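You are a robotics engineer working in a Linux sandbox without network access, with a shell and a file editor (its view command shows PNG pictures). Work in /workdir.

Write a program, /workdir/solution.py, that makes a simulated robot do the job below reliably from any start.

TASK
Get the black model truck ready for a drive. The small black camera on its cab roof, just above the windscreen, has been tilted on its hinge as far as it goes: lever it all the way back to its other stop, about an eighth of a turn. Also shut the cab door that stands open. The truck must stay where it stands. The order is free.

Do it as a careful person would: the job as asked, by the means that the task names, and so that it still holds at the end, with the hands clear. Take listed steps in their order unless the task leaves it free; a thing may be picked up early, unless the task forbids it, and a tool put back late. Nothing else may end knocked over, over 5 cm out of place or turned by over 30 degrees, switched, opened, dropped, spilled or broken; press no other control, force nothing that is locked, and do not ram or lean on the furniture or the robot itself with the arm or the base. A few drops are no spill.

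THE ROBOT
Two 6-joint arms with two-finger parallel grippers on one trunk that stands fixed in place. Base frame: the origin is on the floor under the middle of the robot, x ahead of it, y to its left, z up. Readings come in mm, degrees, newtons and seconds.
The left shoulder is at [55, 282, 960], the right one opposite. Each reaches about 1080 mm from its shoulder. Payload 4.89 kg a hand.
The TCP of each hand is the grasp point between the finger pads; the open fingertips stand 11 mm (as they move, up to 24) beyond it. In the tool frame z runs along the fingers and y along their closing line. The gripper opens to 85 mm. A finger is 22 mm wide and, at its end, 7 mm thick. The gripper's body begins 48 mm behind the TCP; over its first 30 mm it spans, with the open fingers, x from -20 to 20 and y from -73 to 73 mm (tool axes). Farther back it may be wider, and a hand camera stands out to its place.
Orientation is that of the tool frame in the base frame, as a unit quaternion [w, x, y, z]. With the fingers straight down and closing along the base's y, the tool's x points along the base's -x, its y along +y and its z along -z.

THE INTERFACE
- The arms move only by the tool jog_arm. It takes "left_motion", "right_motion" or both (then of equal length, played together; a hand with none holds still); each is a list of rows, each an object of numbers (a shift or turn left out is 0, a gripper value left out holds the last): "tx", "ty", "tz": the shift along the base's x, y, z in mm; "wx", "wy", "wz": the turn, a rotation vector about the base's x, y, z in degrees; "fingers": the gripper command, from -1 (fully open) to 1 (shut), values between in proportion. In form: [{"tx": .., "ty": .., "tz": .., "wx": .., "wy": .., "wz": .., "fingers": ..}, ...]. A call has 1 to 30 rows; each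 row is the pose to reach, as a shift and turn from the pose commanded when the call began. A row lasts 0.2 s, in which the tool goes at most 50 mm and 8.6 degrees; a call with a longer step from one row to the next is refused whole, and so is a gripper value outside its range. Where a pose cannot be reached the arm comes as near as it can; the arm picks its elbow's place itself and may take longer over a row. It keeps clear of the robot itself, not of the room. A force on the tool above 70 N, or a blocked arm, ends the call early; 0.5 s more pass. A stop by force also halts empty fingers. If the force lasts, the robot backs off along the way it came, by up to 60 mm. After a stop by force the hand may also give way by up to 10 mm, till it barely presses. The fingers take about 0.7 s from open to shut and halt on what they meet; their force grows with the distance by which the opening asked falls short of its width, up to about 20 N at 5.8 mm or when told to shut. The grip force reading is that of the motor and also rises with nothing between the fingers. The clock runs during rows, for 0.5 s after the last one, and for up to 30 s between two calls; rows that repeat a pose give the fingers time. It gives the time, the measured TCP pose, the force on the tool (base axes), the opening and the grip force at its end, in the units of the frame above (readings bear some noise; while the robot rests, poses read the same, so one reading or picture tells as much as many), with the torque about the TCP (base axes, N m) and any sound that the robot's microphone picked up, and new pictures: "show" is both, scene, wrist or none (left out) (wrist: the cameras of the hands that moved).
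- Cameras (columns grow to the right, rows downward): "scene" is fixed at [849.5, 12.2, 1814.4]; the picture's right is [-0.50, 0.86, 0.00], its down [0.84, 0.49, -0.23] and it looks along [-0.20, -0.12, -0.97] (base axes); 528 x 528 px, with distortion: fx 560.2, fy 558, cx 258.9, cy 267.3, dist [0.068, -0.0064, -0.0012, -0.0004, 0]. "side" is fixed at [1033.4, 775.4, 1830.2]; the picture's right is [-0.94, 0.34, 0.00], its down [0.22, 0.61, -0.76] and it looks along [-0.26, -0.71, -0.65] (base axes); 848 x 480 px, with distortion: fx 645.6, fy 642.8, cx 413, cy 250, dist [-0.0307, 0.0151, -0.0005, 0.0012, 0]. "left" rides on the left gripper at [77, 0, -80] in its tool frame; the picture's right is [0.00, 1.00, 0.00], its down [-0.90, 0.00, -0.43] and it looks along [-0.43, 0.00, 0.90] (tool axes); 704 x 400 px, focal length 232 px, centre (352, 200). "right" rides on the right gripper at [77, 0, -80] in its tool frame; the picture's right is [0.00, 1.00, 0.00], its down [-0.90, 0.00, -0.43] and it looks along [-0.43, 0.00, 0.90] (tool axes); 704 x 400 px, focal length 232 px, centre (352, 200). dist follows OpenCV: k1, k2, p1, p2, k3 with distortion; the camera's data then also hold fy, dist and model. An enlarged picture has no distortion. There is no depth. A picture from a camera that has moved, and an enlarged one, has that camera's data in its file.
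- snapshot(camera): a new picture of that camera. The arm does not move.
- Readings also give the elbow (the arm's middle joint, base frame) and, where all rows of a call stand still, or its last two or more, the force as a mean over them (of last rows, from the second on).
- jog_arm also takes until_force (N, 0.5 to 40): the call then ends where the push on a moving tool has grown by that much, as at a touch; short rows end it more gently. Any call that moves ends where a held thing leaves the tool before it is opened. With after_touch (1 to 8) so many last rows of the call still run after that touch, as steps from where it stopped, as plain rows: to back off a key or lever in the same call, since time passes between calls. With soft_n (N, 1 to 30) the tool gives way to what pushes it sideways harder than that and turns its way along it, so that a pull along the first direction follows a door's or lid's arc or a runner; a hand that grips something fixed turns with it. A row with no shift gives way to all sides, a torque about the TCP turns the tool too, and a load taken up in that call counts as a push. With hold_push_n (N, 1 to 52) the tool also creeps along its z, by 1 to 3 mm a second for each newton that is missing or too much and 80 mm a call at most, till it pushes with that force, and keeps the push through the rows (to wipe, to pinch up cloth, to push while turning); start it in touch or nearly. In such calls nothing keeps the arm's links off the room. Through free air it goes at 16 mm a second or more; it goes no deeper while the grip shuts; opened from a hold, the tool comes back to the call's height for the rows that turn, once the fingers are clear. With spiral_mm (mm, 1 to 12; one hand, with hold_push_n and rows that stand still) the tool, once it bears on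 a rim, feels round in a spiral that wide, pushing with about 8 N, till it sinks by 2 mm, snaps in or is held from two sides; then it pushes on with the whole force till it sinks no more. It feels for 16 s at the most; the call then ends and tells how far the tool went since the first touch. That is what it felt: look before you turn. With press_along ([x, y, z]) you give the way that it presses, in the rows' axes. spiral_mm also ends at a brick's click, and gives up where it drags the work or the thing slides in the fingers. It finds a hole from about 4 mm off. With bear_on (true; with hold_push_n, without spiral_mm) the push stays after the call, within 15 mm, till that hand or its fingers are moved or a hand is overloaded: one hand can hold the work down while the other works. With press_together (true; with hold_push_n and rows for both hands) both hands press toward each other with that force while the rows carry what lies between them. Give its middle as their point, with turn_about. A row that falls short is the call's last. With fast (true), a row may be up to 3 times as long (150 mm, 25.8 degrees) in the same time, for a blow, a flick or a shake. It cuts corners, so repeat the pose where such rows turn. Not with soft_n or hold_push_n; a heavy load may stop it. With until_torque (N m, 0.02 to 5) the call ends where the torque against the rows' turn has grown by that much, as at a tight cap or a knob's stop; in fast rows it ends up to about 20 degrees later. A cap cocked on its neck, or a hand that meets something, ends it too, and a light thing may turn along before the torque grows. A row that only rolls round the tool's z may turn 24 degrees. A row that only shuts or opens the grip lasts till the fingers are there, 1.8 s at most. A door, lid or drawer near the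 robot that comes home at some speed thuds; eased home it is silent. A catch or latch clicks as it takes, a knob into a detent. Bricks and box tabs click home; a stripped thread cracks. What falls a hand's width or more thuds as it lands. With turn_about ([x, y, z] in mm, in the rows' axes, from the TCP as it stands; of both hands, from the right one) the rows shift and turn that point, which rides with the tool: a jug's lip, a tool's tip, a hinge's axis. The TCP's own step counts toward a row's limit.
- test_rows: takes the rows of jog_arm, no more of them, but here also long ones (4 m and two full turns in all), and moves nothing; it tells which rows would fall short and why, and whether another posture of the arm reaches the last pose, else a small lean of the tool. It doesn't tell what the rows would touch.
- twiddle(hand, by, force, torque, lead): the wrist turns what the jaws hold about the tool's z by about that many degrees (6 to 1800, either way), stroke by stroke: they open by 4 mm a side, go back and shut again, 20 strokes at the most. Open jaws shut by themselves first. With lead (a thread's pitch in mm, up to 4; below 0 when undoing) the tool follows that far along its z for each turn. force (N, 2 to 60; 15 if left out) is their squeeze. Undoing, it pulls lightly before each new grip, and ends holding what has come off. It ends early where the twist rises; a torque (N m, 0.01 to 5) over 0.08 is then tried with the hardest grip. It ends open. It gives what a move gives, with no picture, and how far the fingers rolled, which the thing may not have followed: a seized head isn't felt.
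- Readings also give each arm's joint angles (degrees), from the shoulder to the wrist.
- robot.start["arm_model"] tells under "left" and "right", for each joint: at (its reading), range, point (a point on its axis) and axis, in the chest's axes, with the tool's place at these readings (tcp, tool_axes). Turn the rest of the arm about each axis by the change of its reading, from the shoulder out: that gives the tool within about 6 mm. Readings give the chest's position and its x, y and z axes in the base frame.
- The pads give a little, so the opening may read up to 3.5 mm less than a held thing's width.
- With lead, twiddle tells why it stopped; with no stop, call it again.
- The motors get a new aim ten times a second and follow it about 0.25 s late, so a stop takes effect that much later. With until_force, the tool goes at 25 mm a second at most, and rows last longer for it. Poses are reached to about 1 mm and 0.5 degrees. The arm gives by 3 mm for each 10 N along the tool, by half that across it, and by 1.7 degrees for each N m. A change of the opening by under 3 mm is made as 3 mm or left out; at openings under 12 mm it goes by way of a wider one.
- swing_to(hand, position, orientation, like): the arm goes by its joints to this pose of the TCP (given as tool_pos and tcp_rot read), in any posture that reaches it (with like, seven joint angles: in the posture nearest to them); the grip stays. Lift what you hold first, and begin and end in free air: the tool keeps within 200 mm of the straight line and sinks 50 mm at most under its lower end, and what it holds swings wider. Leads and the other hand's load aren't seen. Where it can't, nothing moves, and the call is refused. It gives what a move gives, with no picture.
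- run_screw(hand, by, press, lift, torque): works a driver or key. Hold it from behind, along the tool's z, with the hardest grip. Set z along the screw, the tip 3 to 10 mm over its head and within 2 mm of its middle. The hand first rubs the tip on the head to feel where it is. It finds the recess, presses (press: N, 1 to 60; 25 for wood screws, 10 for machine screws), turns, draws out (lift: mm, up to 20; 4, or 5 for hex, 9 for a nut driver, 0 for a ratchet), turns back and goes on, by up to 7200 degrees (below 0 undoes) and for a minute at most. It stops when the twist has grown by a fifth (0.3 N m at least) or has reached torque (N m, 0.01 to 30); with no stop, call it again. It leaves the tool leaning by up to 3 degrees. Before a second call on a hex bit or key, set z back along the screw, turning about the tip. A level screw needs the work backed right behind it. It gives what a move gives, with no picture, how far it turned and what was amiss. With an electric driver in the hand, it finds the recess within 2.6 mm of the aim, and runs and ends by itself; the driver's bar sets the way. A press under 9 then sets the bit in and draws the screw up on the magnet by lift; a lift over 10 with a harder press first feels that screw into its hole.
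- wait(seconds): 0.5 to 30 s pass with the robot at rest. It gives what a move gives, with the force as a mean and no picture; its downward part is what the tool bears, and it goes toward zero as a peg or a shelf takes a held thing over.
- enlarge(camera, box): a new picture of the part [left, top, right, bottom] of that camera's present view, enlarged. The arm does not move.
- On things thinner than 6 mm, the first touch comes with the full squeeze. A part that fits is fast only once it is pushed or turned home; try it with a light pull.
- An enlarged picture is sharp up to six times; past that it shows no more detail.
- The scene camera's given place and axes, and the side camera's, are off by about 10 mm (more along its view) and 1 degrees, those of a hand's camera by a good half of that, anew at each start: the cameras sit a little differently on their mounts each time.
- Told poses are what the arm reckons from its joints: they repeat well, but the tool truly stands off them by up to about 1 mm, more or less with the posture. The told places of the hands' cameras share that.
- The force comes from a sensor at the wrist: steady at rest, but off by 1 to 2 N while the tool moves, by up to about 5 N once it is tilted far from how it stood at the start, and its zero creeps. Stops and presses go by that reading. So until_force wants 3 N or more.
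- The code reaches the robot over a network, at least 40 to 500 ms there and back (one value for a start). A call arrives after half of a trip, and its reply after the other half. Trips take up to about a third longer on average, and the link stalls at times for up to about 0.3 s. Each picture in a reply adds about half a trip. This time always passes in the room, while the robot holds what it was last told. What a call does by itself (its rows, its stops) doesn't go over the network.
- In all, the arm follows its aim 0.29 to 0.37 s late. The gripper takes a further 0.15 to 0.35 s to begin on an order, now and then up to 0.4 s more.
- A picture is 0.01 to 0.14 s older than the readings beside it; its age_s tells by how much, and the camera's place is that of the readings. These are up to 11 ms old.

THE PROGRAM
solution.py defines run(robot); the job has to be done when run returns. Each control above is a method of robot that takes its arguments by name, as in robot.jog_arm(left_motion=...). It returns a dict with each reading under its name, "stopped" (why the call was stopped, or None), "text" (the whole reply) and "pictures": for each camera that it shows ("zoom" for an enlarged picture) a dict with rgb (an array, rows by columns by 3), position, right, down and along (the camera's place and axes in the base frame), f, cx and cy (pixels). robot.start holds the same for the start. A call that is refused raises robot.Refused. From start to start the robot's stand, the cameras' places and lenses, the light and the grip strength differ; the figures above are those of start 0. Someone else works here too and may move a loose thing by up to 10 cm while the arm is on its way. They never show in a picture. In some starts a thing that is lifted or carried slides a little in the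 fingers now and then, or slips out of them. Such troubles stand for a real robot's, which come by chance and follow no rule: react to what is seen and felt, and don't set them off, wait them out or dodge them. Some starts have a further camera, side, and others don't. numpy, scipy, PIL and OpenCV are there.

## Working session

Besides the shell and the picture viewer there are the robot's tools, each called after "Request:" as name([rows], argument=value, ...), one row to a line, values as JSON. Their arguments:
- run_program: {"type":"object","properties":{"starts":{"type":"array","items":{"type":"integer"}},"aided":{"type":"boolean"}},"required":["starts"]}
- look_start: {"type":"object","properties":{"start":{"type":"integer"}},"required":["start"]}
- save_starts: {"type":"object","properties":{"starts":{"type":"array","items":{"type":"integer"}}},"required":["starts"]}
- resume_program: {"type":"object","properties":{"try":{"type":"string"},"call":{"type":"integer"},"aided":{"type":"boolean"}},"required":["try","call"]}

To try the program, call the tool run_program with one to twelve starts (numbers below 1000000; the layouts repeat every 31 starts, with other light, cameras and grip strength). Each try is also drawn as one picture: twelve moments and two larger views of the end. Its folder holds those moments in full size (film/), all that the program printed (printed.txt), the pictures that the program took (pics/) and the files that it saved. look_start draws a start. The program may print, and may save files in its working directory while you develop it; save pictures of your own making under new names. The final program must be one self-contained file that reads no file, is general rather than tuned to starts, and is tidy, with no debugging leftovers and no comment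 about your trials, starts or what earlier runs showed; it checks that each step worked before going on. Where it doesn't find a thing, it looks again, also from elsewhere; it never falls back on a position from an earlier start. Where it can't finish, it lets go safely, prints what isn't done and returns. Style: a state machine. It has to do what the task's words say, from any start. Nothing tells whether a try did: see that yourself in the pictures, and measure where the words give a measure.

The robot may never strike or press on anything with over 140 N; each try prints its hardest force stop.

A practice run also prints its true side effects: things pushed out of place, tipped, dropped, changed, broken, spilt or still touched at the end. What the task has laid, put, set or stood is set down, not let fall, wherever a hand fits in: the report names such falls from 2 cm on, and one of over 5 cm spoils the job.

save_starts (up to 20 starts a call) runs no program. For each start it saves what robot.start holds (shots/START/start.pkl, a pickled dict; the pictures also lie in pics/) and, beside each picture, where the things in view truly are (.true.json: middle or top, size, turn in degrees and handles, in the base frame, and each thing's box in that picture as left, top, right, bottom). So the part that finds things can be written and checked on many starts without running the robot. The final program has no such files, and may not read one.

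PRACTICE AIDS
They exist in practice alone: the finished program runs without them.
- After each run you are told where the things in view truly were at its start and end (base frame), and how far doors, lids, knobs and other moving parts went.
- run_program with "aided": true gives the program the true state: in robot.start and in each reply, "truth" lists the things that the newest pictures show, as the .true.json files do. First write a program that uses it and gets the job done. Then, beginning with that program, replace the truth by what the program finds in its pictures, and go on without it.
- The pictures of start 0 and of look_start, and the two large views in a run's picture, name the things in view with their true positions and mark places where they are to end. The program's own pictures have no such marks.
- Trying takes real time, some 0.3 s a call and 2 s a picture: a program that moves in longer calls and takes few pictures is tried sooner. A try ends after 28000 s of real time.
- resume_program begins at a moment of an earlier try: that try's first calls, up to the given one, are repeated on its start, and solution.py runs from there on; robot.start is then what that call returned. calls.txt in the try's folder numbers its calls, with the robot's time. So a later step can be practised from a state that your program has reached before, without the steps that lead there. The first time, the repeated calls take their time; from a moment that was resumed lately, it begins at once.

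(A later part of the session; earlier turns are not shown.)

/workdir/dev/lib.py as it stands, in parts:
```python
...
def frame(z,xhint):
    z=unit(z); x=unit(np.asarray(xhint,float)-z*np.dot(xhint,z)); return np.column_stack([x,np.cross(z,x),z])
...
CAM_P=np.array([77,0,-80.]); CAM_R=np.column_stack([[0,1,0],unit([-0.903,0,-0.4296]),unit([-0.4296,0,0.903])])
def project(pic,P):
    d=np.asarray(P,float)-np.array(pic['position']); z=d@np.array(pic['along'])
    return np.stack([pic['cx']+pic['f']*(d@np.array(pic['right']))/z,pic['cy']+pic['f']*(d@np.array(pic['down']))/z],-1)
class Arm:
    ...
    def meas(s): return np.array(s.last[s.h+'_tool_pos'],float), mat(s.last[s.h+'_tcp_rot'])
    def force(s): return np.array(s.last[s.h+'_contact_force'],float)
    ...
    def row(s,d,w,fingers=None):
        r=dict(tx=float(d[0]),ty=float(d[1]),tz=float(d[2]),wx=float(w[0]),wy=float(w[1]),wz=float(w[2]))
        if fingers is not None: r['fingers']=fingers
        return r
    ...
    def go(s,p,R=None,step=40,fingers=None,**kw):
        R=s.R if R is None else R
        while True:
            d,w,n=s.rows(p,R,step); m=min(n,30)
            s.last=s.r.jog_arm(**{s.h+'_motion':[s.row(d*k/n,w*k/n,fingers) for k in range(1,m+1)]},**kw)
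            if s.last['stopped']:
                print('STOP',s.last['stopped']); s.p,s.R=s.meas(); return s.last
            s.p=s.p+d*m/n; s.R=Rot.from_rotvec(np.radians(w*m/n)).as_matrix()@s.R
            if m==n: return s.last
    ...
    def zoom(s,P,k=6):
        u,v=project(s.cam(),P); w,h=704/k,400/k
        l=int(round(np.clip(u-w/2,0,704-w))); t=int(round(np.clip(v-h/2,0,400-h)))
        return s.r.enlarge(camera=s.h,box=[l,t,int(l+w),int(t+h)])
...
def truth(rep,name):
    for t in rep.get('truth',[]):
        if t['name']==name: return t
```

```bash
cd /workdir; python - <<'E'
s=open('dev/lib.py').read()
s=s.replace("""        while True:
            d,w,n=s.rows(p,R,step)""","""        while True:
            s.p,s.R=s.meas()
            d,w,n=s.rows(p,R,step)""")
open('dev/lib.py','w').write(s)
E
cat dev/lib.py > solution.py; cat >> solution.py <<'E'
def Rx(a): return Rot.from_euler('x',a,degrees=True).as_matrix()
def Rz(a): return Rot.from_euler('z',a,degrees=True).as_matrix()
def dirn(az,el):
    az,el=np.radians([az,el]); return np.array([np.cos(el)*np.cos(az),np.cos(el)*np.sin(az),-np.sin(el)])
def run(robot):
    piv=np.array(truth(robot.start,'truck camera')['pivot'])+[0,-0.3,-0.3]
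    hinge=np.array(truth(robot.start,'cab door')['pivot'])
    hand='right' if piv[1]<0 and (piv[0]>980 or robot.start['left_tool_pos'][2]>1170) else 'left'
    sg=1 if hand=='right' else -1
    a=Arm(robot,hand); D={'hand':hand,'piv':piv,'hinge':hinge}
    def keep(n,r):
        p=dict(r['pictures']['zoom']); p['tool']=a.meas(); p['truth']=r.get('truth'); p['width']=a.last[hand+'_grip_width']; D[n]=p; return r
    for cam in ('scene','side'):
        if cam not in robot.start['pictures']: continue
        sc=robot.start['pictures'][cam]; u,v=project(sc,piv)+np.array([9,-7]); H,W=sc['rgb'].shape[:2]
        h=sc['f']*90/np.linalg.norm(piv-sc['position']); w=h*W/H
        l,t=int(np.clip(u-w,0,W-2*w)),int(np.clip(v-h,0,H-2*h))
        keep(cam,robot.enlarge(camera=cam,box=[l,t,int(l+2*w),int(t+2*h)]))
    def view(n,pt,az,el,dist,pit,k):
        R=frame(dirn(sg*10,pit),[0,0,-1]); p=pt-dirn(az,el)*dist-R@CAM_P
        a.go(p,R); return keep(n,a.zoom(pt,k))
    view('far',piv,sg*10,42,290,40,3)
    keep('open',robot.enlarge(camera=hand,box=[192,170,512,352]))
    a.go(a.p,fingers=1); a.go(a.p); keep('shut',robot.enlarge(camera=hand,box=[192,170,512,352]))
    dp=hinge+[-15,-35,10]
    view('a',piv,-30 if sg<0 else -15,38,175,32,4); view('b',piv,15 if sg<0 else 30,42,175,32,4); view('c',piv,0,20,160,26,4)
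    view('door0',dp,0,45,250,45,3)
    R0=frame(dirn(0,30),[0,0,-1]); e=np.array([-11,0,24.])
    def pose(th,off=0):
        R=Rz(-0.35*max(th,0))@R0; c=hinge+Rz(-th)@np.array([-1-off,-57,0])
        return c-R@e,R
    p,R=pose(50,25)
    a.go(p+[-20,15,100],R); a.go(p,R); keep('doorpre',a.zoom(hinge+[-49,-42,17],2.5)); f0=a.force()
    a.go(*pose(50,6),step=10)
    rows=[]; a.p,a.R=a.meas()
    for th in np.arange(48,7,-4):
        p,R=pose(th); d,w,n=a.rows(p,R); rows.append(a.row(d,w))
    r=a.last=robot.jog_arm(**{hand+'_motion':rows},until_force=4); a.p,a.R=p,R
    for th in np.arange(6.5,-6,-1.5):
        r=a.go(*pose(th),step=3)
        if r.get('heard') or np.linalg.norm(a.force()-f0)>5: break
    print('door',th,r.get('heard'),np.round(a.force()-f0,1))
    a.go(*pose(0,30),step=10); a.go(a.p+[-20,0,140])
    view('door1',dp,0,45,250,45,3)
    view('side0',piv,0,2,160,20,4)
    R0=frame(dirn(sg*10,27),[0,0,-1]); e=np.array([11,0,24.]); beta=10
    def pose(th,off=0,slip=0):
        R=Rx(th-beta)@R0; c=piv+Rx(th)@np.array([1.5,11.7,6.6])+Rx(th-beta)@np.array([0,slip,off])
        return c-R@e,R
    p,R=pose(48,12,-1)
    a.go(p+[-20,0,25],R); a.go(p,R); keep('hover',a.zoom(piv,4)); f0=a.force()
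    for th in (48,36,24,12,0):
        r=a.go(*pose(th,0,1-th/24),step=2); z=a.zoom(piv,4); keep('push%d'%th,z); t=truth(z,'truck camera'); print(th,np.round(a.force()-f0,1),t and t['now'],np.round(a.meas()[0]-a.p,1))
    for k in range(8):
        r=a.go(a.p+np.array([0,0.15,-0.7]))
        if (a.force()-f0)[2]>3: break
    print('dn',k,np.round(a.force()-f0,1))
    a.go(a.p+[0,0,15],step=6)
    view('side1',piv,0,2,160,20,4)
    pickle.dump(D,open('data.pkl','wb'))
E
cp solution.py dev/collect2.py
```

```text
(no output)
```

Request:
run_program(starts=[1,3,5,6,9,11,13,19], aided=true)

```text
start 1: the program ran to its end; ended at 52 s after 48 calls; force stops 0; side effects: none; picture: runs/009_start1/film.png
truly, at the start (base frame, mm): truck camera middle [1001.0, 42.0, 938.0], turned to 48.0 degrees (shut 0.0, open 48.0); cab door middle [909.0, 54.0, 862.0], turned to 50.0 degrees (shut 0.0, open 65.0)
truly, at the end (base frame, mm): truck camera middle [1001.0, 44.0, 936.0], turned to -0.0 degrees (shut 0.0, open 48.0); cab door middle [941.0, 42.0, 862.0], turned to 0.0 degrees (shut 0.0, open 65.0); cooling fan middle [1000.0, -3.0, 946.0], turned to -0.0 degrees (shut 0.0, open 360.0); video aerial middle [1017.0, -2.0, 961.0], turned to -0.0 degrees (shut -50.0, open 50.0); video lead middle [999.0, -40.0, 935.0], turned to 0.1 degrees (shut -50.0, open 50.0); video loom middle [987.0, -51.0, 898.0], turned to -0.0 degrees (shut -25.0, open 25.0); model truck middle [992.0, -11.0, 867.0], turned -90.0 degrees; motor lead middle [947.0, -65.0, 863.0], turned to -0.0 degrees (shut 0.0, open 60.0); battery socket middle [971.0, -93.0, 869.0], turned to 0.0 degrees (shut -25.0, open 0.0); jumper wires middle [1053.0, -67.0, 895.0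], turned to -0.1 degrees (shut -50.0, open 50.0); cab door middle [1061.0, 42.0, 862.0], turned to 0.0 degrees (shut 0.0, open 65.0); radio aerial middle [923.0, -127.0, 858.0], turned to 1.1 degrees (shut -45.0, open 3.0); receiver wires middle [1061.0, -103.0, 878.0], turned to -0.1 degrees (shut -30.0, open 30.0); front wheel middle [932.0, 122.0, 796.0], turned to -0.6 degrees (shut 0.0, open 360.0); rear wheel middle [932.0, -82.0, 796.0], turned to -0.6 degrees (shut 0.0, open 360.0); looped wires middle [1080.0, -124.0, 894.0], turned to -0.3 degrees (shut -50.0, open 50.0)
truly, parts that move: truck camera turns from 0 (shut) to 48 (open) degrees: 48 at the start, -0 to 48 on the way, -0 at the end; cab door turns from 0 (shut) to 65 (open) degrees: 50 at the start, 50 to 50 on the way, 50 at the end; cab door turns from 0 (shut) to 65 (open) degrees: 50 at the start, 0 to 50 on the way, 0 at the end; video aerial turns from -50 (shut) to 50 (open) degrees: 0 at the start, 0 to 0 on the way, -0 at the end; cooling fan turns from 0 (shut) to 360 (open) degrees: 0 at the start, 0 to 0 on the way, -0 at the end; video lead turns from -50 (shut) to 50 (open) degrees: 0 at the start, 0 to 0.1 on the way, 0.1 at the end; video loom turns from -25 (shut) to 25 (open) degrees: -0 at the start, -0 to -0 on the way, -0 at the end; motor lead turns from 0 (shut) to 60 (open) degrees: -0 at the start, -0 to -0 on the way, -0 at the end
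door 2.0 click [ 0.4 -0.5  0. ]
48 [ 0.  -0.2  0.2] 47.9 [ 0.  -0.5 -0.6]
36 [-0.1 -0.5 -0.3] 39.9 [0.5 0.4 1.2]
24 [ 0.1 -0.1 -0.4] 19.0 [ 0.1 -0.5 -0.4]
12 [ 0.2  0.7 -0.2] 9.8 [ 0.   0.6 -0.2]
0 [ 0.4 -0.2  2.1] -0.0 [-0.8 -0.4  0.5]
dn 0 [-0.5  1.   4.1]

start 3: the program ran to its end; ended at 52 s after 55 calls; force stops 0; side effects: none; picture: runs/009_start3/film.png
truly, at the start (base frame, mm): truck camera middle [951.0, -8.0, 938.0], turned to 48.0 degrees (shut 0.0, open 48.0); cab door middle [859.0, 4.0, 862.0], turned to 50.0 degrees (shut 0.0, open 65.0); radio aerial middle [872.0, -177.0, 859.0], turned to 0.6 degrees (shut -45.0, open 3.0); motor lead middle [897.0, -115.0, 863.0], turned to -0.0 degrees (shut 0.0, open 60.0); battery socket middle [921.0, -143.0, 869.0], turned to 0.0 degrees (shut -25.0, open 0.0); video lead middle [949.0, -89.0, 935.0], turned to 0.0 degrees (shut -50.0, open 50.0); video loom middle [937.0, -101.0, 898.0], turned to -0.0 degrees (shut -25.0, open 25.0); cooling fan middle [950.0, -53.0, 946.0], turned to 0.0 degrees (shut 0.0, open 360.0); rear wheel middle [881.0, -132.0, 796.0], turned to 0.0 degrees (shut 0.0, open 360.0); video aerial middle [967.0, -52.0, 961.0], turned to 0.0 degrees (shut -50.0, open 50.0)
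truly, at the end (base frame, mm): truck camera middle [951.0, -10.0, 936.0], turned to 6.0 degrees (shut 0.0, open 48.0); cab door middle [891.0, -12.0, 862.0], turned to 0.0 degrees (shut 0.0, open 65.0); cooling fan middle [950.0, -57.0, 946.0], turned to -0.0 degrees (shut 0.0, open 360.0); video aerial middle [967.0, -56.0, 961.0], turned to 0.0 degrees (shut -50.0, open 50.0); video lead middle [949.0, -93.0, 935.0], turned to 0.2 degrees (shut -50.0, open 50.0); video loom middle [937.0, -105.0, 898.0], turned to -0.0 degrees (shut -25.0, open 25.0); model truck middle [942.0, -65.0, 867.0], turned -90.0 degrees; motor lead middle [897.0, -119.0, 863.0], turned to -0.0 degrees (shut 0.0, open 60.0); battery socket middle [921.0, -147.0, 869.0], turned to 0.0 degrees (shut -25.0, open 0.0); jumper wires middle [1003.0, -121.0, 895.0], turned to -0.2 degrees (shut -50.0, open 50.0); cab door middle [1011.0, -12.0, 862.0], turned to 0.0 degrees (shut 0.0, open 65.0); radio aerial middle [873.0, -181.0, 858.0], turned to 1.2 degrees (shut -45.0, open 3.0); receiver wires middle [1011.0, -157.0, 878.0], turned to -0.2 degrees (shut -30.0, open 30.0); front wheel middle [881.0, 68.0, 796.0], turned to -6.7 degrees (shut 0.0, open 360.0); rear wheel middle [881.0, -136.0, 796.0], turned to -6.7 degrees (shut 0.0, open 360.0); looped wires middle [1029.0, -178.0, 894.0], turned to -0.3 degrees (shut -50.0, open 50.0)
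truly, parts that move: truck camera turns from 0 (shut) to 48 (open) degrees: 48 at the start, -0 to 48 on the way, 6 at the end; cab door turns from 0 (shut) to 65 (open) degrees: 50 at the start, 50 to 50 on the way, 50 at the end; radio aerial turns from -45 (shut) to 3 (open) degrees: 0.6 at the start, 0.6 to 1.2 on the way, 1.2 at the end; motor lead turns from 0 (shut) to 60 (open) degrees: -0 at the start, -0 to -0 on the way, -0 at the end; battery socket turns from -25 (shut) to 0 (open) degrees: 0 at the start, 0 to 0 on the way, 0 at the end; video lead turns from -50 (shut) to 50 (open) degrees: 0 at the start, 0 to 0.2 on the way, 0.2 at the end; video loom turns from -25 (shut) to 25 (open) degrees: -0 at the start, -0 to -0 on the way, -0 at the end; cooling fan turns from 0 (shut) to 360 (open) degrees: 0 at the start, 0 to 0 on the way, -0 at the end
door 2.0 click [-0.3  0.2  0.4]
48 [0.4 0.5 0.3] 48.0 [-0.1  0.1  0.4]
36 [0.8 0.1 0.5] 42.7 [ 0.6 -0.   0.2]
24 [ 0.9  0.2 -0.1] 29.7 [-0.3 -0.3  0.2]
12 [ 0.7 -0.4  0.4] 16.4 [-0.3 -0.3 -0.1]
0 [0.7 0.4 0.4] 1.4 [-0.1  0.3 -0.8]
dn 7 [0.5 0.7 0.4]

start 5: the program ran to its end; ended at 66 s after 50 calls; force stops 0; side effects: none; picture: runs/009_start5/film.png
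truly, at the start (base frame, mm): truck camera middle [1001.0, -8.0, 938.0], turned to 48.0 degrees (shut 0.0, open 48.0); cab door middle [909.0, 4.0, 862.0], turned to 50.0 degrees (shut 0.0, open 65.0); radio aerial middle [922.0, -177.0, 859.0], turned to 0.6 degrees (shut -45.0, open 3.0); motor lead middle [947.0, -115.0, 863.0], turned to -0.0 degrees (shut 0.0, open 60.0); battery socket middle [971.0, -143.0, 869.0], turned to 0.0 degrees (shut -25.0, open 0.0); video lead middle [999.0, -89.0, 935.0], turned to 0.0 degrees (shut -50.0, open 50.0); video loom middle [987.0, -101.0, 898.0], turned to -0.0 degrees (shut -25.0, open 25.0); cooling fan middle [1000.0, -53.0, 946.0], turned to 0.0 degrees (shut 0.0, open 360.0); rear wheel middle [931.0, -132.0, 796.0], turned to 0.0 degrees (shut 0.0, open 360.0); video aerial middle [1017.0, -52.0, 961.0], turned to 0.0 degrees (shut -50.0, open 50.0)
truly, at the end (base frame, mm): truck camera middle [1001.0, -7.0, 936.0], turned to -0.0 degrees (shut 0.0, open 48.0); cab door middle [941.0, -9.0, 862.0], turned to 0.0 degrees (shut 0.0, open 65.0); cooling fan middle [1000.0, -54.0, 946.0], turned to -0.0 degrees (shut 0.0, open 360.0); video aerial middle [1017.0, -53.0, 961.0], turned to -0.0 degrees (shut -50.0, open 50.0); video lead middle [999.0, -90.0, 935.0], turned to 0.2 degrees (shut -50.0, open 50.0); video loom middle [987.0, -102.0, 898.0], turned to -0.0 degrees (shut -25.0, open 25.0); model truck middle [992.0, -62.0, 867.0], turned -90.0 degrees; cab door middle [1061.0, -9.0, 862.0], turned to 0.0 degrees (shut 0.0, open 65.0); motor lead middle [947.0, -115.0, 863.0], turned to -0.0 degrees (shut 0.0, open 60.0); jumper wires middle [1053.0, -117.0, 895.0], turned to -0.2 degrees (shut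 -50.0, open 50.0); battery socket middle [971.0, -144.0, 869.0], turned to 0.0 degrees (shut -25.0, open 0.0); front wheel middle [931.0, 72.0, 796.0], turned to -1.3 degrees (shut 0.0, open 360.0); radio aerial middle [923.0, -178.0, 858.0], turned to 1.3 degrees (shut -45.0, open 3.0); receiver wires middle [1061.0, -154.0, 878.0], turned to -0.2 degrees (shut -30.0, open 30.0); rear wheel middle [931.0, -133.0, 796.0], turned to -1.3 degrees (shut 0.0, open 360.0); front wheel middle [1070.0, 72.0, 796.0], turned to -1.3 degrees (shut 0.0, open 360.0)
truly, parts that move: truck camera turns from 0 (shut) to 48 (open) degrees: 48 at the start, -0 to 48 on the way, -0 at the end; cab door turns from 0 (shut) to 65 (open) degrees: 50 at the start, 50 to 50 on the way, 50 at the end; radio aerial turns from -45 (shut) to 3 (open) degrees: 0.6 at the start, 0.6 to 1.3 on the way, 1.3 at the end; motor lead turns from 0 (shut) to 60 (open) degrees: -0 at the start, -0 to -0 on the way, -0 at the end; battery socket turns from -25 (shut) to 0 (open) degrees: 0 at the start, 0 to 0 on the way, 0 at the end; video lead turns from -50 (shut) to 50 (open) degrees: 0 at the start, 0 to 0.2 on the way, 0.2 at the end; video loom turns from -25 (shut) to 25 (open) degrees: -0 at the start, -0 to -0 on the way, -0 at the end; cooling fan turns from 0 (shut) to 360 (open) degrees: 0 at the start, 0 to 0 on the way, -0 at the end
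door 2.0 click [-0.4 -0.1  0.3]
48 [-0.1 -0.1  0.1] 48.0 [0.8 0.  0. ]
36 [ 0.2 -0.1  0.1] 39.1 [-0.1 -0.   0.3]
24 [0.6 0.1 0.5] 26.8 [-0.4  0.6  0.1]
12 [ 0.6 -0.3  0.2] 15.2 [ 0.  -0.4  0. ]
0 [0.6 0.1 0.3] 2.2 [ 0.2 -0.4 -0.3]
dn 2 [0.7 0.7 4.4]

start 6: the program ran to its end; ended at 49 s after 52 calls; force stops 0; side effects: none; picture: runs/009_start6/film.png
truly, at the start (base frame, mm): truck camera middle [951.0, -8.0, 938.0], turned to 48.0 degrees (shut 0.0, open 48.0); cab door middle [859.0, 4.0, 862.0], turned to 50.0 degrees (shut 0.0, open 65.0); radio aerial middle [872.0, -177.0, 859.0], turned to 0.6 degrees (shut -45.0, open 3.0); motor lead middle [897.0, -115.0, 863.0], turned to -0.0 degrees (shut 0.0, open 60.0); battery socket middle [921.0, -143.0, 869.0], turned to 0.0 degrees (shut -25.0, open 0.0); video lead middle [949.0, -89.0, 935.0], turned to 0.0 degrees (shut -50.0, open 50.0); video loom middle [937.0, -101.0, 898.0], turned to -0.0 degrees (shut -25.0, open 25.0); cooling fan middle [950.0, -53.0, 946.0], turned to 0.0 degrees (shut 0.0, open 360.0); rear wheel middle [881.0, -132.0, 796.0], turned to 0.0 degrees (shut 0.0, open 360.0); video aerial middle [967.0, -52.0, 961.0], turned to 0.0 degrees (shut -50.0, open 50.0)
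truly, at the end (base frame, mm): truck camera middle [951.0, -7.0, 936.0], turned to -0.0 degrees (shut 0.0, open 48.0); cab door middle [891.0, -8.0, 862.0], turned to 0.0 degrees (shut 0.0, open 65.0); cooling fan middle [950.0, -54.0, 946.0], turned to -0.0 degrees (shut 0.0, open 360.0); video aerial middle [967.0, -52.0, 961.0], turned to 0.0 degrees (shut -50.0, open 50.0); video lead middle [949.0, -90.0, 935.0], turned to 0.2 degrees (shut -50.0, open 50.0); video loom middle [937.0, -101.0, 898.0], turned to -0.0 degrees (shut -25.0, open 25.0); model truck middle [942.0, -62.0, 867.0], turned -90.0 degrees; cab door middle [1011.0, -8.0, 862.0], turned to 0.0 degrees (shut 0.0, open 65.0); motor lead middle [897.0, -115.0, 863.0], turned to -0.0 degrees (shut 0.0, open 60.0); jumper wires middle [1003.0, -117.0, 895.0], turned to -0.2 degrees (shut -50.0, open 50.0); battery socket middle [921.0, -144.0, 869.0], turned to 0.0 degrees (shut -25.0, open 0.0); front wheel middle [881.0, 72.0, 796.0], turned to -0.9 degrees (shut 0.0, open 360.0); radio aerial middle [873.0, -177.0, 858.0], turned to 1.3 degrees (shut -45.0, open 3.0); receiver wires middle [1011.0, -153.0, 878.0], turned to -0.2 degrees (shut -30.0, open 30.0); rear wheel middle [881.0, -133.0, 796.0], turned to -0.9 degrees (shut 0.0, open 360.0); front wheel middle [1020.0, 72.0, 796.0], turned to -0.9 degrees (shut 0.0, open 360.0)
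truly, parts that move: truck camera turns from 0 (shut) to 48 (open) degrees: 48 at the start, -0 to 48 on the way, -0 at the end; cab door turns from 0 (shut) to 65 (open) degrees: 50 at the start, 50 to 50 on the way, 50 at the end; radio aerial turns from -45 (shut) to 3 (open) degrees: 0.6 at the start, 0.6 to 1.3 on the way, 1.3 at the end; motor lead turns from 0 (shut) to 60 (open) degrees: -0 at the start, -0 to -0 on the way, -0 at the end; battery socket turns from -25 (shut) to 0 (open) degrees: 0 at the start, 0 to 0 on the way, 0 at the end; video lead turns from -50 (shut) to 50 (open) degrees: 0 at the start, 0 to 0.2 on the way, 0.2 at the end; video loom turns from -25 (shut) to 25 (open) degrees: -0 at the start, -0 to -0 on the way, -0 at the end; cooling fan turns from 0 (shut) to 360 (open) degrees: 0 at the start, 0 to 0 on the way, -0 at the end
door 2.0 click [1.1 0.3 0.9]
48 [ 0.  -0.1 -0.1] 48.0 [-0.4  0.2  0.2]
36 [-0.3  0.2 -0.7] 40.6 [-0.1 -0.3 -0.2]
24 [-0.7 -0.3 -1.5] 25.3 [ 0.2  0.1 -0.6]
12 [-0.9 -0.2 -2.1] 18.9 [-0.4 -0.4  0.7]
0 [-1.  -0.4 -2.5] 5.6 [0.1 0.2 0.1]
dn 4 [-0.5 -0.4  5.1]

start 9: the program ran to its end; ended at 45 s after 50 calls; force stops 0; side effects: none; picture: runs/009_start9/film.png
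truly, at the start (base frame, mm): truck camera middle [951.0, -8.0, 938.0], turned to 48.0 degrees (shut 0.0, open 48.0); cab door middle [859.0, 4.0, 862.0], turned to 50.0 degrees (shut 0.0, open 65.0); front wheel middle [882.0, 72.0, 796.0], turned to 0.0 degrees (shut 0.0, open 360.0)
truly, at the end (base frame, mm): truck camera middle [951.0, -7.0, 936.0], turned to 1.4 degrees (shut 0.0, open 48.0); cab door middle [891.0, -8.0, 862.0], turned to 0.0 degrees (shut 0.0, open 65.0); cooling fan middle [950.0, -53.0, 946.0], turned to -0.0 degrees (shut 0.0, open 360.0); video aerial middle [967.0, -52.0, 961.0], turned to 0.0 degrees (shut -50.0, open 50.0); video lead middle [949.0, -90.0, 935.0], turned to 0.1 degrees (shut -50.0, open 50.0); video loom middle [937.0, -101.0, 898.0], turned to -0.0 degrees (shut -25.0, open 25.0); model truck middle [942.0, -61.0, 867.0], turned -90.0 degrees; motor lead middle [897.0, -115.0, 863.0], turned to -0.0 degrees (shut 0.0, open 60.0); battery socket middle [921.0, -143.0, 869.0], turned to 0.0 degrees (shut -25.0, open 0.0); jumper wires middle [1003.0, -117.0, 895.0], turned to -0.2 degrees (shut -50.0, open 50.0); cab door middle [1011.0, -8.0, 862.0], turned to 0.0 degrees (shut 0.0, open 65.0); radio aerial middle [873.0, -177.0, 858.0], turned to 1.2 degrees (shut -45.0, open 3.0); receiver wires middle [1011.0, -153.0, 878.0], turned to -0.1 degrees (shut -30.0, open 30.0); front wheel middle [881.0, 72.0, 796.0], turned to -0.4 degrees (shut 0.0, open 360.0); rear wheel middle [881.0, -132.0, 796.0], turned to -0.4 degrees (shut 0.0, open 360.0); looped wires middle [1029.0, -174.0, 894.0], turned to -0.3 degrees (shut -50.0, open 50.0)
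truly, parts that move: truck camera turns from 0 (shut) to 48 (open) degrees: 48 at the start, -0 to 48 on the way, 1.4 at the end; cab door turns from 0 (shut) to 65 (open) degrees: 50 at the start, 50 to 50 on the way, 50 at the end; front wheel turns from 0 (shut) to 360 (open) degrees: 0 at the start, -0.4 to 0 on the way, -0.4 at the end; cab door turns from 0 (shut) to 65 (open) degrees: 50 at the start, 0 to 50 on the way, 0 at the end; video aerial turns from -50 (shut) to 50 (open) degrees: 0 at the start, 0 to 0 on the way, 0 at the end; cooling fan turns from 0 (shut) to 360 (open) degrees: 0 at the start, 0 to 0 on the way, -0 at the end; video lead turns from -50 (shut) to 50 (open) degrees: 0 at the start, 0 to 0.1 on the way, 0.1 at the end; video loom turns from -25 (shut) to 25 (open) degrees: -0 at the start, -0 to -0 on the way, -0 at the end
door 2.0 click [ 0.   0.4 -0.5]
48 [-0.2  0.   0.1] 48.0 [ 0.2 -0.2  0.5]
36 [-0.1 -0.1  0. ] 40.9 [0.1 0.5 0.3]
24 [-0.1 -0.4  0.2] 27.5 [-0.1 -0.6 -0.1]
12 [-0.6 -1.   0. ] 15.3 [ 0.  -0.2  0.4]
0 [ 0.  -0.6 -0.1] 1.7 [ 0.   1.1 -0.3]
dn 2 [ 0.6 -0.7  3.4]

start 11: the program ran to its end; ended at 72 s after 50 calls; force stops 0; side effects: none; picture: runs/009_start11/film.png
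truly, at the start (base frame, mm): truck camera middle [1001.0, -8.0, 938.0], turned to 48.0 degrees (shut 0.0, open 48.0); cab door middle [909.0, 4.0, 862.0], turned to 50.0 degrees (shut 0.0, open 65.0)
truly, at the end (base frame, mm): truck camera middle [1001.0, -7.0, 936.0], turned to -0.0 degrees (shut 0.0, open 48.0); cab door middle [941.0, -8.0, 862.0], turned to 0.0 degrees (shut 0.0, open 65.0); cooling fan middle [1000.0, -54.0, 946.0], turned to -0.0 degrees (shut 0.0, open 360.0); video aerial middle [1017.0, -52.0, 961.0], turned to -0.0 degrees (shut -50.0, open 50.0); video lead middle [999.0, -90.0, 935.0], turned to 0.2 degrees (shut -50.0, open 50.0); video loom middle [987.0, -101.0, 898.0], turned to -0.0 degrees (shut -25.0, open 25.0); model truck middle [992.0, -62.0, 867.0], turned -90.0 degrees; cab door middle [1061.0, -8.0, 862.0], turned to 0.0 degrees (shut 0.0, open 65.0); motor lead middle [947.0, -115.0, 863.0], turned to -0.0 degrees (shut 0.0, open 60.0); jumper wires middle [1053.0, -117.0, 895.0], turned to -0.2 degrees (shut -50.0, open 50.0); battery socket middle [971.0, -144.0, 869.0], turned to 0.0 degrees (shut -25.0, open 0.0); front wheel middle [931.0, 72.0, 796.0], turned to -1.0 degrees (shut 0.0, open 360.0); radio aerial middle [923.0, -178.0, 858.0], turned to 1.3 degrees (shut -45.0, open 3.0); receiver wires middle [1061.0, -154.0, 878.0], turned to -0.2 degrees (shut -30.0, open 30.0); rear wheel middle [931.0, -133.0, 796.0], turned to -1.0 degrees (shut 0.0, open 360.0); front wheel middle [1070.0, 72.0, 796.0], turned to -1.0 degrees (shut 0.0, open 360.0)
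truly, parts that move: truck camera turns from 0 (shut) to 48 (open) degrees: 48 at the start, -0 to 48 on the way, -0 at the end; cab door turns from 0 (shut) to 65 (open) degrees: 50 at the start, 50 to 50 on the way, 50 at the end; cab door turns from 0 (shut) to 65 (open) degrees: 50 at the start, 0 to 50 on the way, 0 at the end; video aerial turns from -50 (shut) to 50 (open) degrees: 0 at the start, 0 to 0 on the way, -0 at the end; cooling fan turns from 0 (shut) to 360 (open) degrees: 0 at the start, 0 to 0 on the way, -0 at the end; video lead turns from -50 (shut) to 50 (open) degrees: 0 at the start, 0 to 0.2 on the way, 0.2 at the end; video loom turns from -25 (shut) to 25 (open) degrees: -0 at the start, -0 to -0 on the way, -0 at the end; motor lead turns from 0 (shut) to 60 (open) degrees: -0 at the start, -0 to -0 on the way, -0 at the end
door 3.5 click [-0.7  0.2  0.2]
48 [ 0.5 -0.3  0.7] 48.0 [-0.1  0.   0.1]
36 [-0.3 -0.5  0.4] 43.2 [0.6 0.2 0.3]
24 [-0.2 -0.7  0.1] 30.8 [-0.8 -0.2  0.1]
12 [ 0.3 -0.5  0.6] 16.5 [ 0.   0.4 -0.4]
0 [-0.2 -1.   0.5] 5.8 [-0.1 -0.1  0.1]
dn 3 [-1.  -0.7  3.7]

start 13: the program ran to its end; ended at 51 s after 50 calls; force stops 0; side effects: none; picture: runs/009_start13/film.png
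truly, at the start (base frame, mm): truck camera middle [1001.0, 42.0, 938.0], turned to 48.0 degrees (shut 0.0, open 48.0); cab door middle [909.0, 54.0, 862.0], turned to 50.0 degrees (shut 0.0, open 65.0)
truly, at the end (base frame, mm): truck camera middle [1001.0, 43.0, 936.0], turned to -0.0 degrees (shut 0.0, open 48.0); cab door middle [941.0, 42.0, 862.0], turned to 0.0 degrees (shut 0.0, open 65.0); cooling fan middle [1000.0, -3.0, 946.0], turned to 0.0 degrees (shut 0.0, open 360.0); video aerial middle [1017.0, -2.0, 961.0], turned to 0.0 degrees (shut -50.0, open 50.0); video lead middle [999.0, -40.0, 935.0], turned to 0.1 degrees (shut -50.0, open 50.0); video loom middle [987.0, -51.0, 898.0], turned to -0.0 degrees (shut -25.0, open 25.0); model truck middle [992.0, -12.0, 867.0], turned -90.0 degrees; motor lead middle [947.0, -65.0, 863.0], turned to -0.0 degrees (shut 0.0, open 60.0); battery socket middle [971.0, -94.0, 869.0], turned to 0.0 degrees (shut -25.0, open 0.0); jumper wires middle [1053.0, -67.0, 895.0], turned to -0.1 degrees (shut -50.0, open 50.0); cab door middle [1061.0, 42.0, 862.0], turned to 0.0 degrees (shut 0.0, open 65.0); radio aerial middle [923.0, -127.0, 858.0], turned to 1.1 degrees (shut -45.0, open 3.0); receiver wires middle [1061.0, -103.0, 878.0], turned to -0.1 degrees (shut -30.0, open 30.0); front wheel middle [931.0, 122.0, 796.0], turned to -1.1 degrees (shut 0.0, open 360.0); rear wheel middle [931.0, -83.0, 796.0], turned to -1.1 degrees (shut 0.0, open 360.0); looped wires middle [1079.0, -125.0, 894.0], turned to -0.3 degrees (shut -50.0, open 50.0)
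truly, parts that move: truck camera turns from 0 (shut) to 48 (open) degrees: 48 at the start, -0 to 48 on the way, -0 at the end; cab door turns from 0 (shut) to 65 (open) degrees: 50 at the start, 50 to 50 on the way, 50 at the end; cab door turns from 0 (shut) to 65 (open) degrees: 50 at the start, 0 to 50 on the way, 0 at the end; video aerial turns from -50 (shut) to 50 (open) degrees: 0 at the start, 0 to 0 on the way, 0 at the end; cooling fan turns from 0 (shut) to 360 (open) degrees: 0 at the start, 0 to 0 on the way, 0 at the end; video lead turns from -50 (shut) to 50 (open) degrees: 0 at the start, 0 to 0.1 on the way, 0.1 at the end; video loom turns from -25 (shut) to 25 (open) degrees: -0 at the start, -0 to -0 on the way, -0 at the end; motor lead turns from 0 (shut) to 60 (open) degrees: -0 at the start, -0 to -0 on the way, -0 at the end
door 2.0 click [ 0.1  0.1 -0.5]
48 [ 0.5 -0.3 -0.2] 48.0 [ 0.4 -0.  -0.3]
36 [ 0.4 -0.7  0.1] 37.8 [-0.3  0.4 -0.1]
24 [ 0.5 -0.3 -0.7] 30.0 [ 0.3 -0.1  0.5]
12 [ 0.3 -0.5 -1.1] 14.4 [-0.4 -0.6  0.1]
0 [ 0.5 -0.5 -0.6] 0.4 [ 0.3  0.2 -0.5]
dn 2 [2.1 0.4 3.5]

start 19: the program ran to its end; ended at 52 s after 50 calls; force stops 0; side effects: none; picture: runs/009_start19/film.png
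truly, at the start (base frame, mm): truck camera middle [1001.0, -8.0, 938.0], turned to 48.0 degrees (shut 0.0, open 48.0); cab door middle [909.0, 4.0, 862.0], turned to 50.0 degrees (shut 0.0, open 65.0)
truly, at the end (base frame, mm): truck camera middle [1001.0, -7.0, 936.0], turned to -0.0 degrees (shut 0.0, open 48.0); cab door middle [941.0, -8.0, 862.0], turned to 0.0 degrees (shut 0.0, open 65.0); cooling fan middle [1000.0, -54.0, 946.0], turned to -0.0 degrees (shut 0.0, open 360.0); video aerial middle [1017.0, -52.0, 961.0], turned to -0.0 degrees (shut -50.0, open 50.0); video lead middle [999.0, -90.0, 935.0], turned to 0.2 degrees (shut -50.0, open 50.0); video loom middle [987.0, -101.0, 898.0], turned to -0.0 degrees (shut -25.0, open 25.0); model truck middle [992.0, -62.0, 867.0], turned -90.0 degrees; cab door middle [1061.0, -8.0, 862.0], turned to 0.0 degrees (shut 0.0, open 65.0); motor lead middle [947.0, -115.0, 863.0], turned to -0.0 degrees (shut 0.0, open 60.0); jumper wires middle [1053.0, -117.0, 895.0], turned to -0.2 degrees (shut -50.0, open 50.0); battery socket middle [971.0, -144.0, 869.0], turned to 0.0 degrees (shut -25.0, open 0.0); front wheel middle [931.0, 72.0, 796.0], turned to -1.2 degrees (shut 0.0, open 360.0); radio aerial middle [923.0, -177.0, 858.0], turned to 1.3 degrees (shut -45.0, open 3.0); receiver wires middle [1061.0, -153.0, 878.0], turned to -0.2 degrees (shut -30.0, open 30.0); rear wheel middle [931.0, -133.0, 796.0], turned to -1.2 degrees (shut 0.0, open 360.0); front wheel middle [1070.0, 72.0, 796.0], turned to -1.2 degrees (shut 0.0, open 360.0)
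truly, parts that move: truck camera turns from 0 (shut) to 48 (open) degrees: 48 at the start, -0 to 48 on the way, -0 at the end; cab door turns from 0 (shut) to 65 (open) degrees: 50 at the start, 50 to 50 on the way, 50 at the end; cab door turns from 0 (shut) to 65 (open) degrees: 50 at the start, 0 to 50 on the way, 0 at the end; video aerial turns from -50 (shut) to 50 (open) degrees: 0 at the start, 0 to 0 on the way, -0 at the end; cooling fan turns from 0 (shut) to 360 (open) degrees: 0 at the start, 0 to 0 on the way, -0 at the end; video lead turns from -50 (shut) to 50 (open) degrees: 0 at the start, 0 to 0.2 on the way, 0.2 at the end; video loom turns from -25 (shut) to 25 (open) degrees: -0 at the start, -0 to -0 on the way, -0 at the end; motor lead turns from 0 (shut) to 60 (open) degrees: -0 at the start, -0 to -0 on the way, -0 at the end
door 2.0 click [-0.5 -1.7 -0.6]
48 [ 0.6  0.1 -0.3] 48.0 [-0.1  0.1  0.7]
36 [-0.4 -0.6 -0.3] 37.6 [ 0.5  0.1 -0.6]
24 [-0.1  0.3  0.1] 29.2 [-0.2 -0.2  0.2]
12 [0.1 0.7 1. ] 19.1 [ 0.1 -0.1  0.5]
0 [-0.3  1.1  1.4] 3.5 [ 0.   0.3 -0.1]
dn 2 [0.5 0.9 4.8]
```

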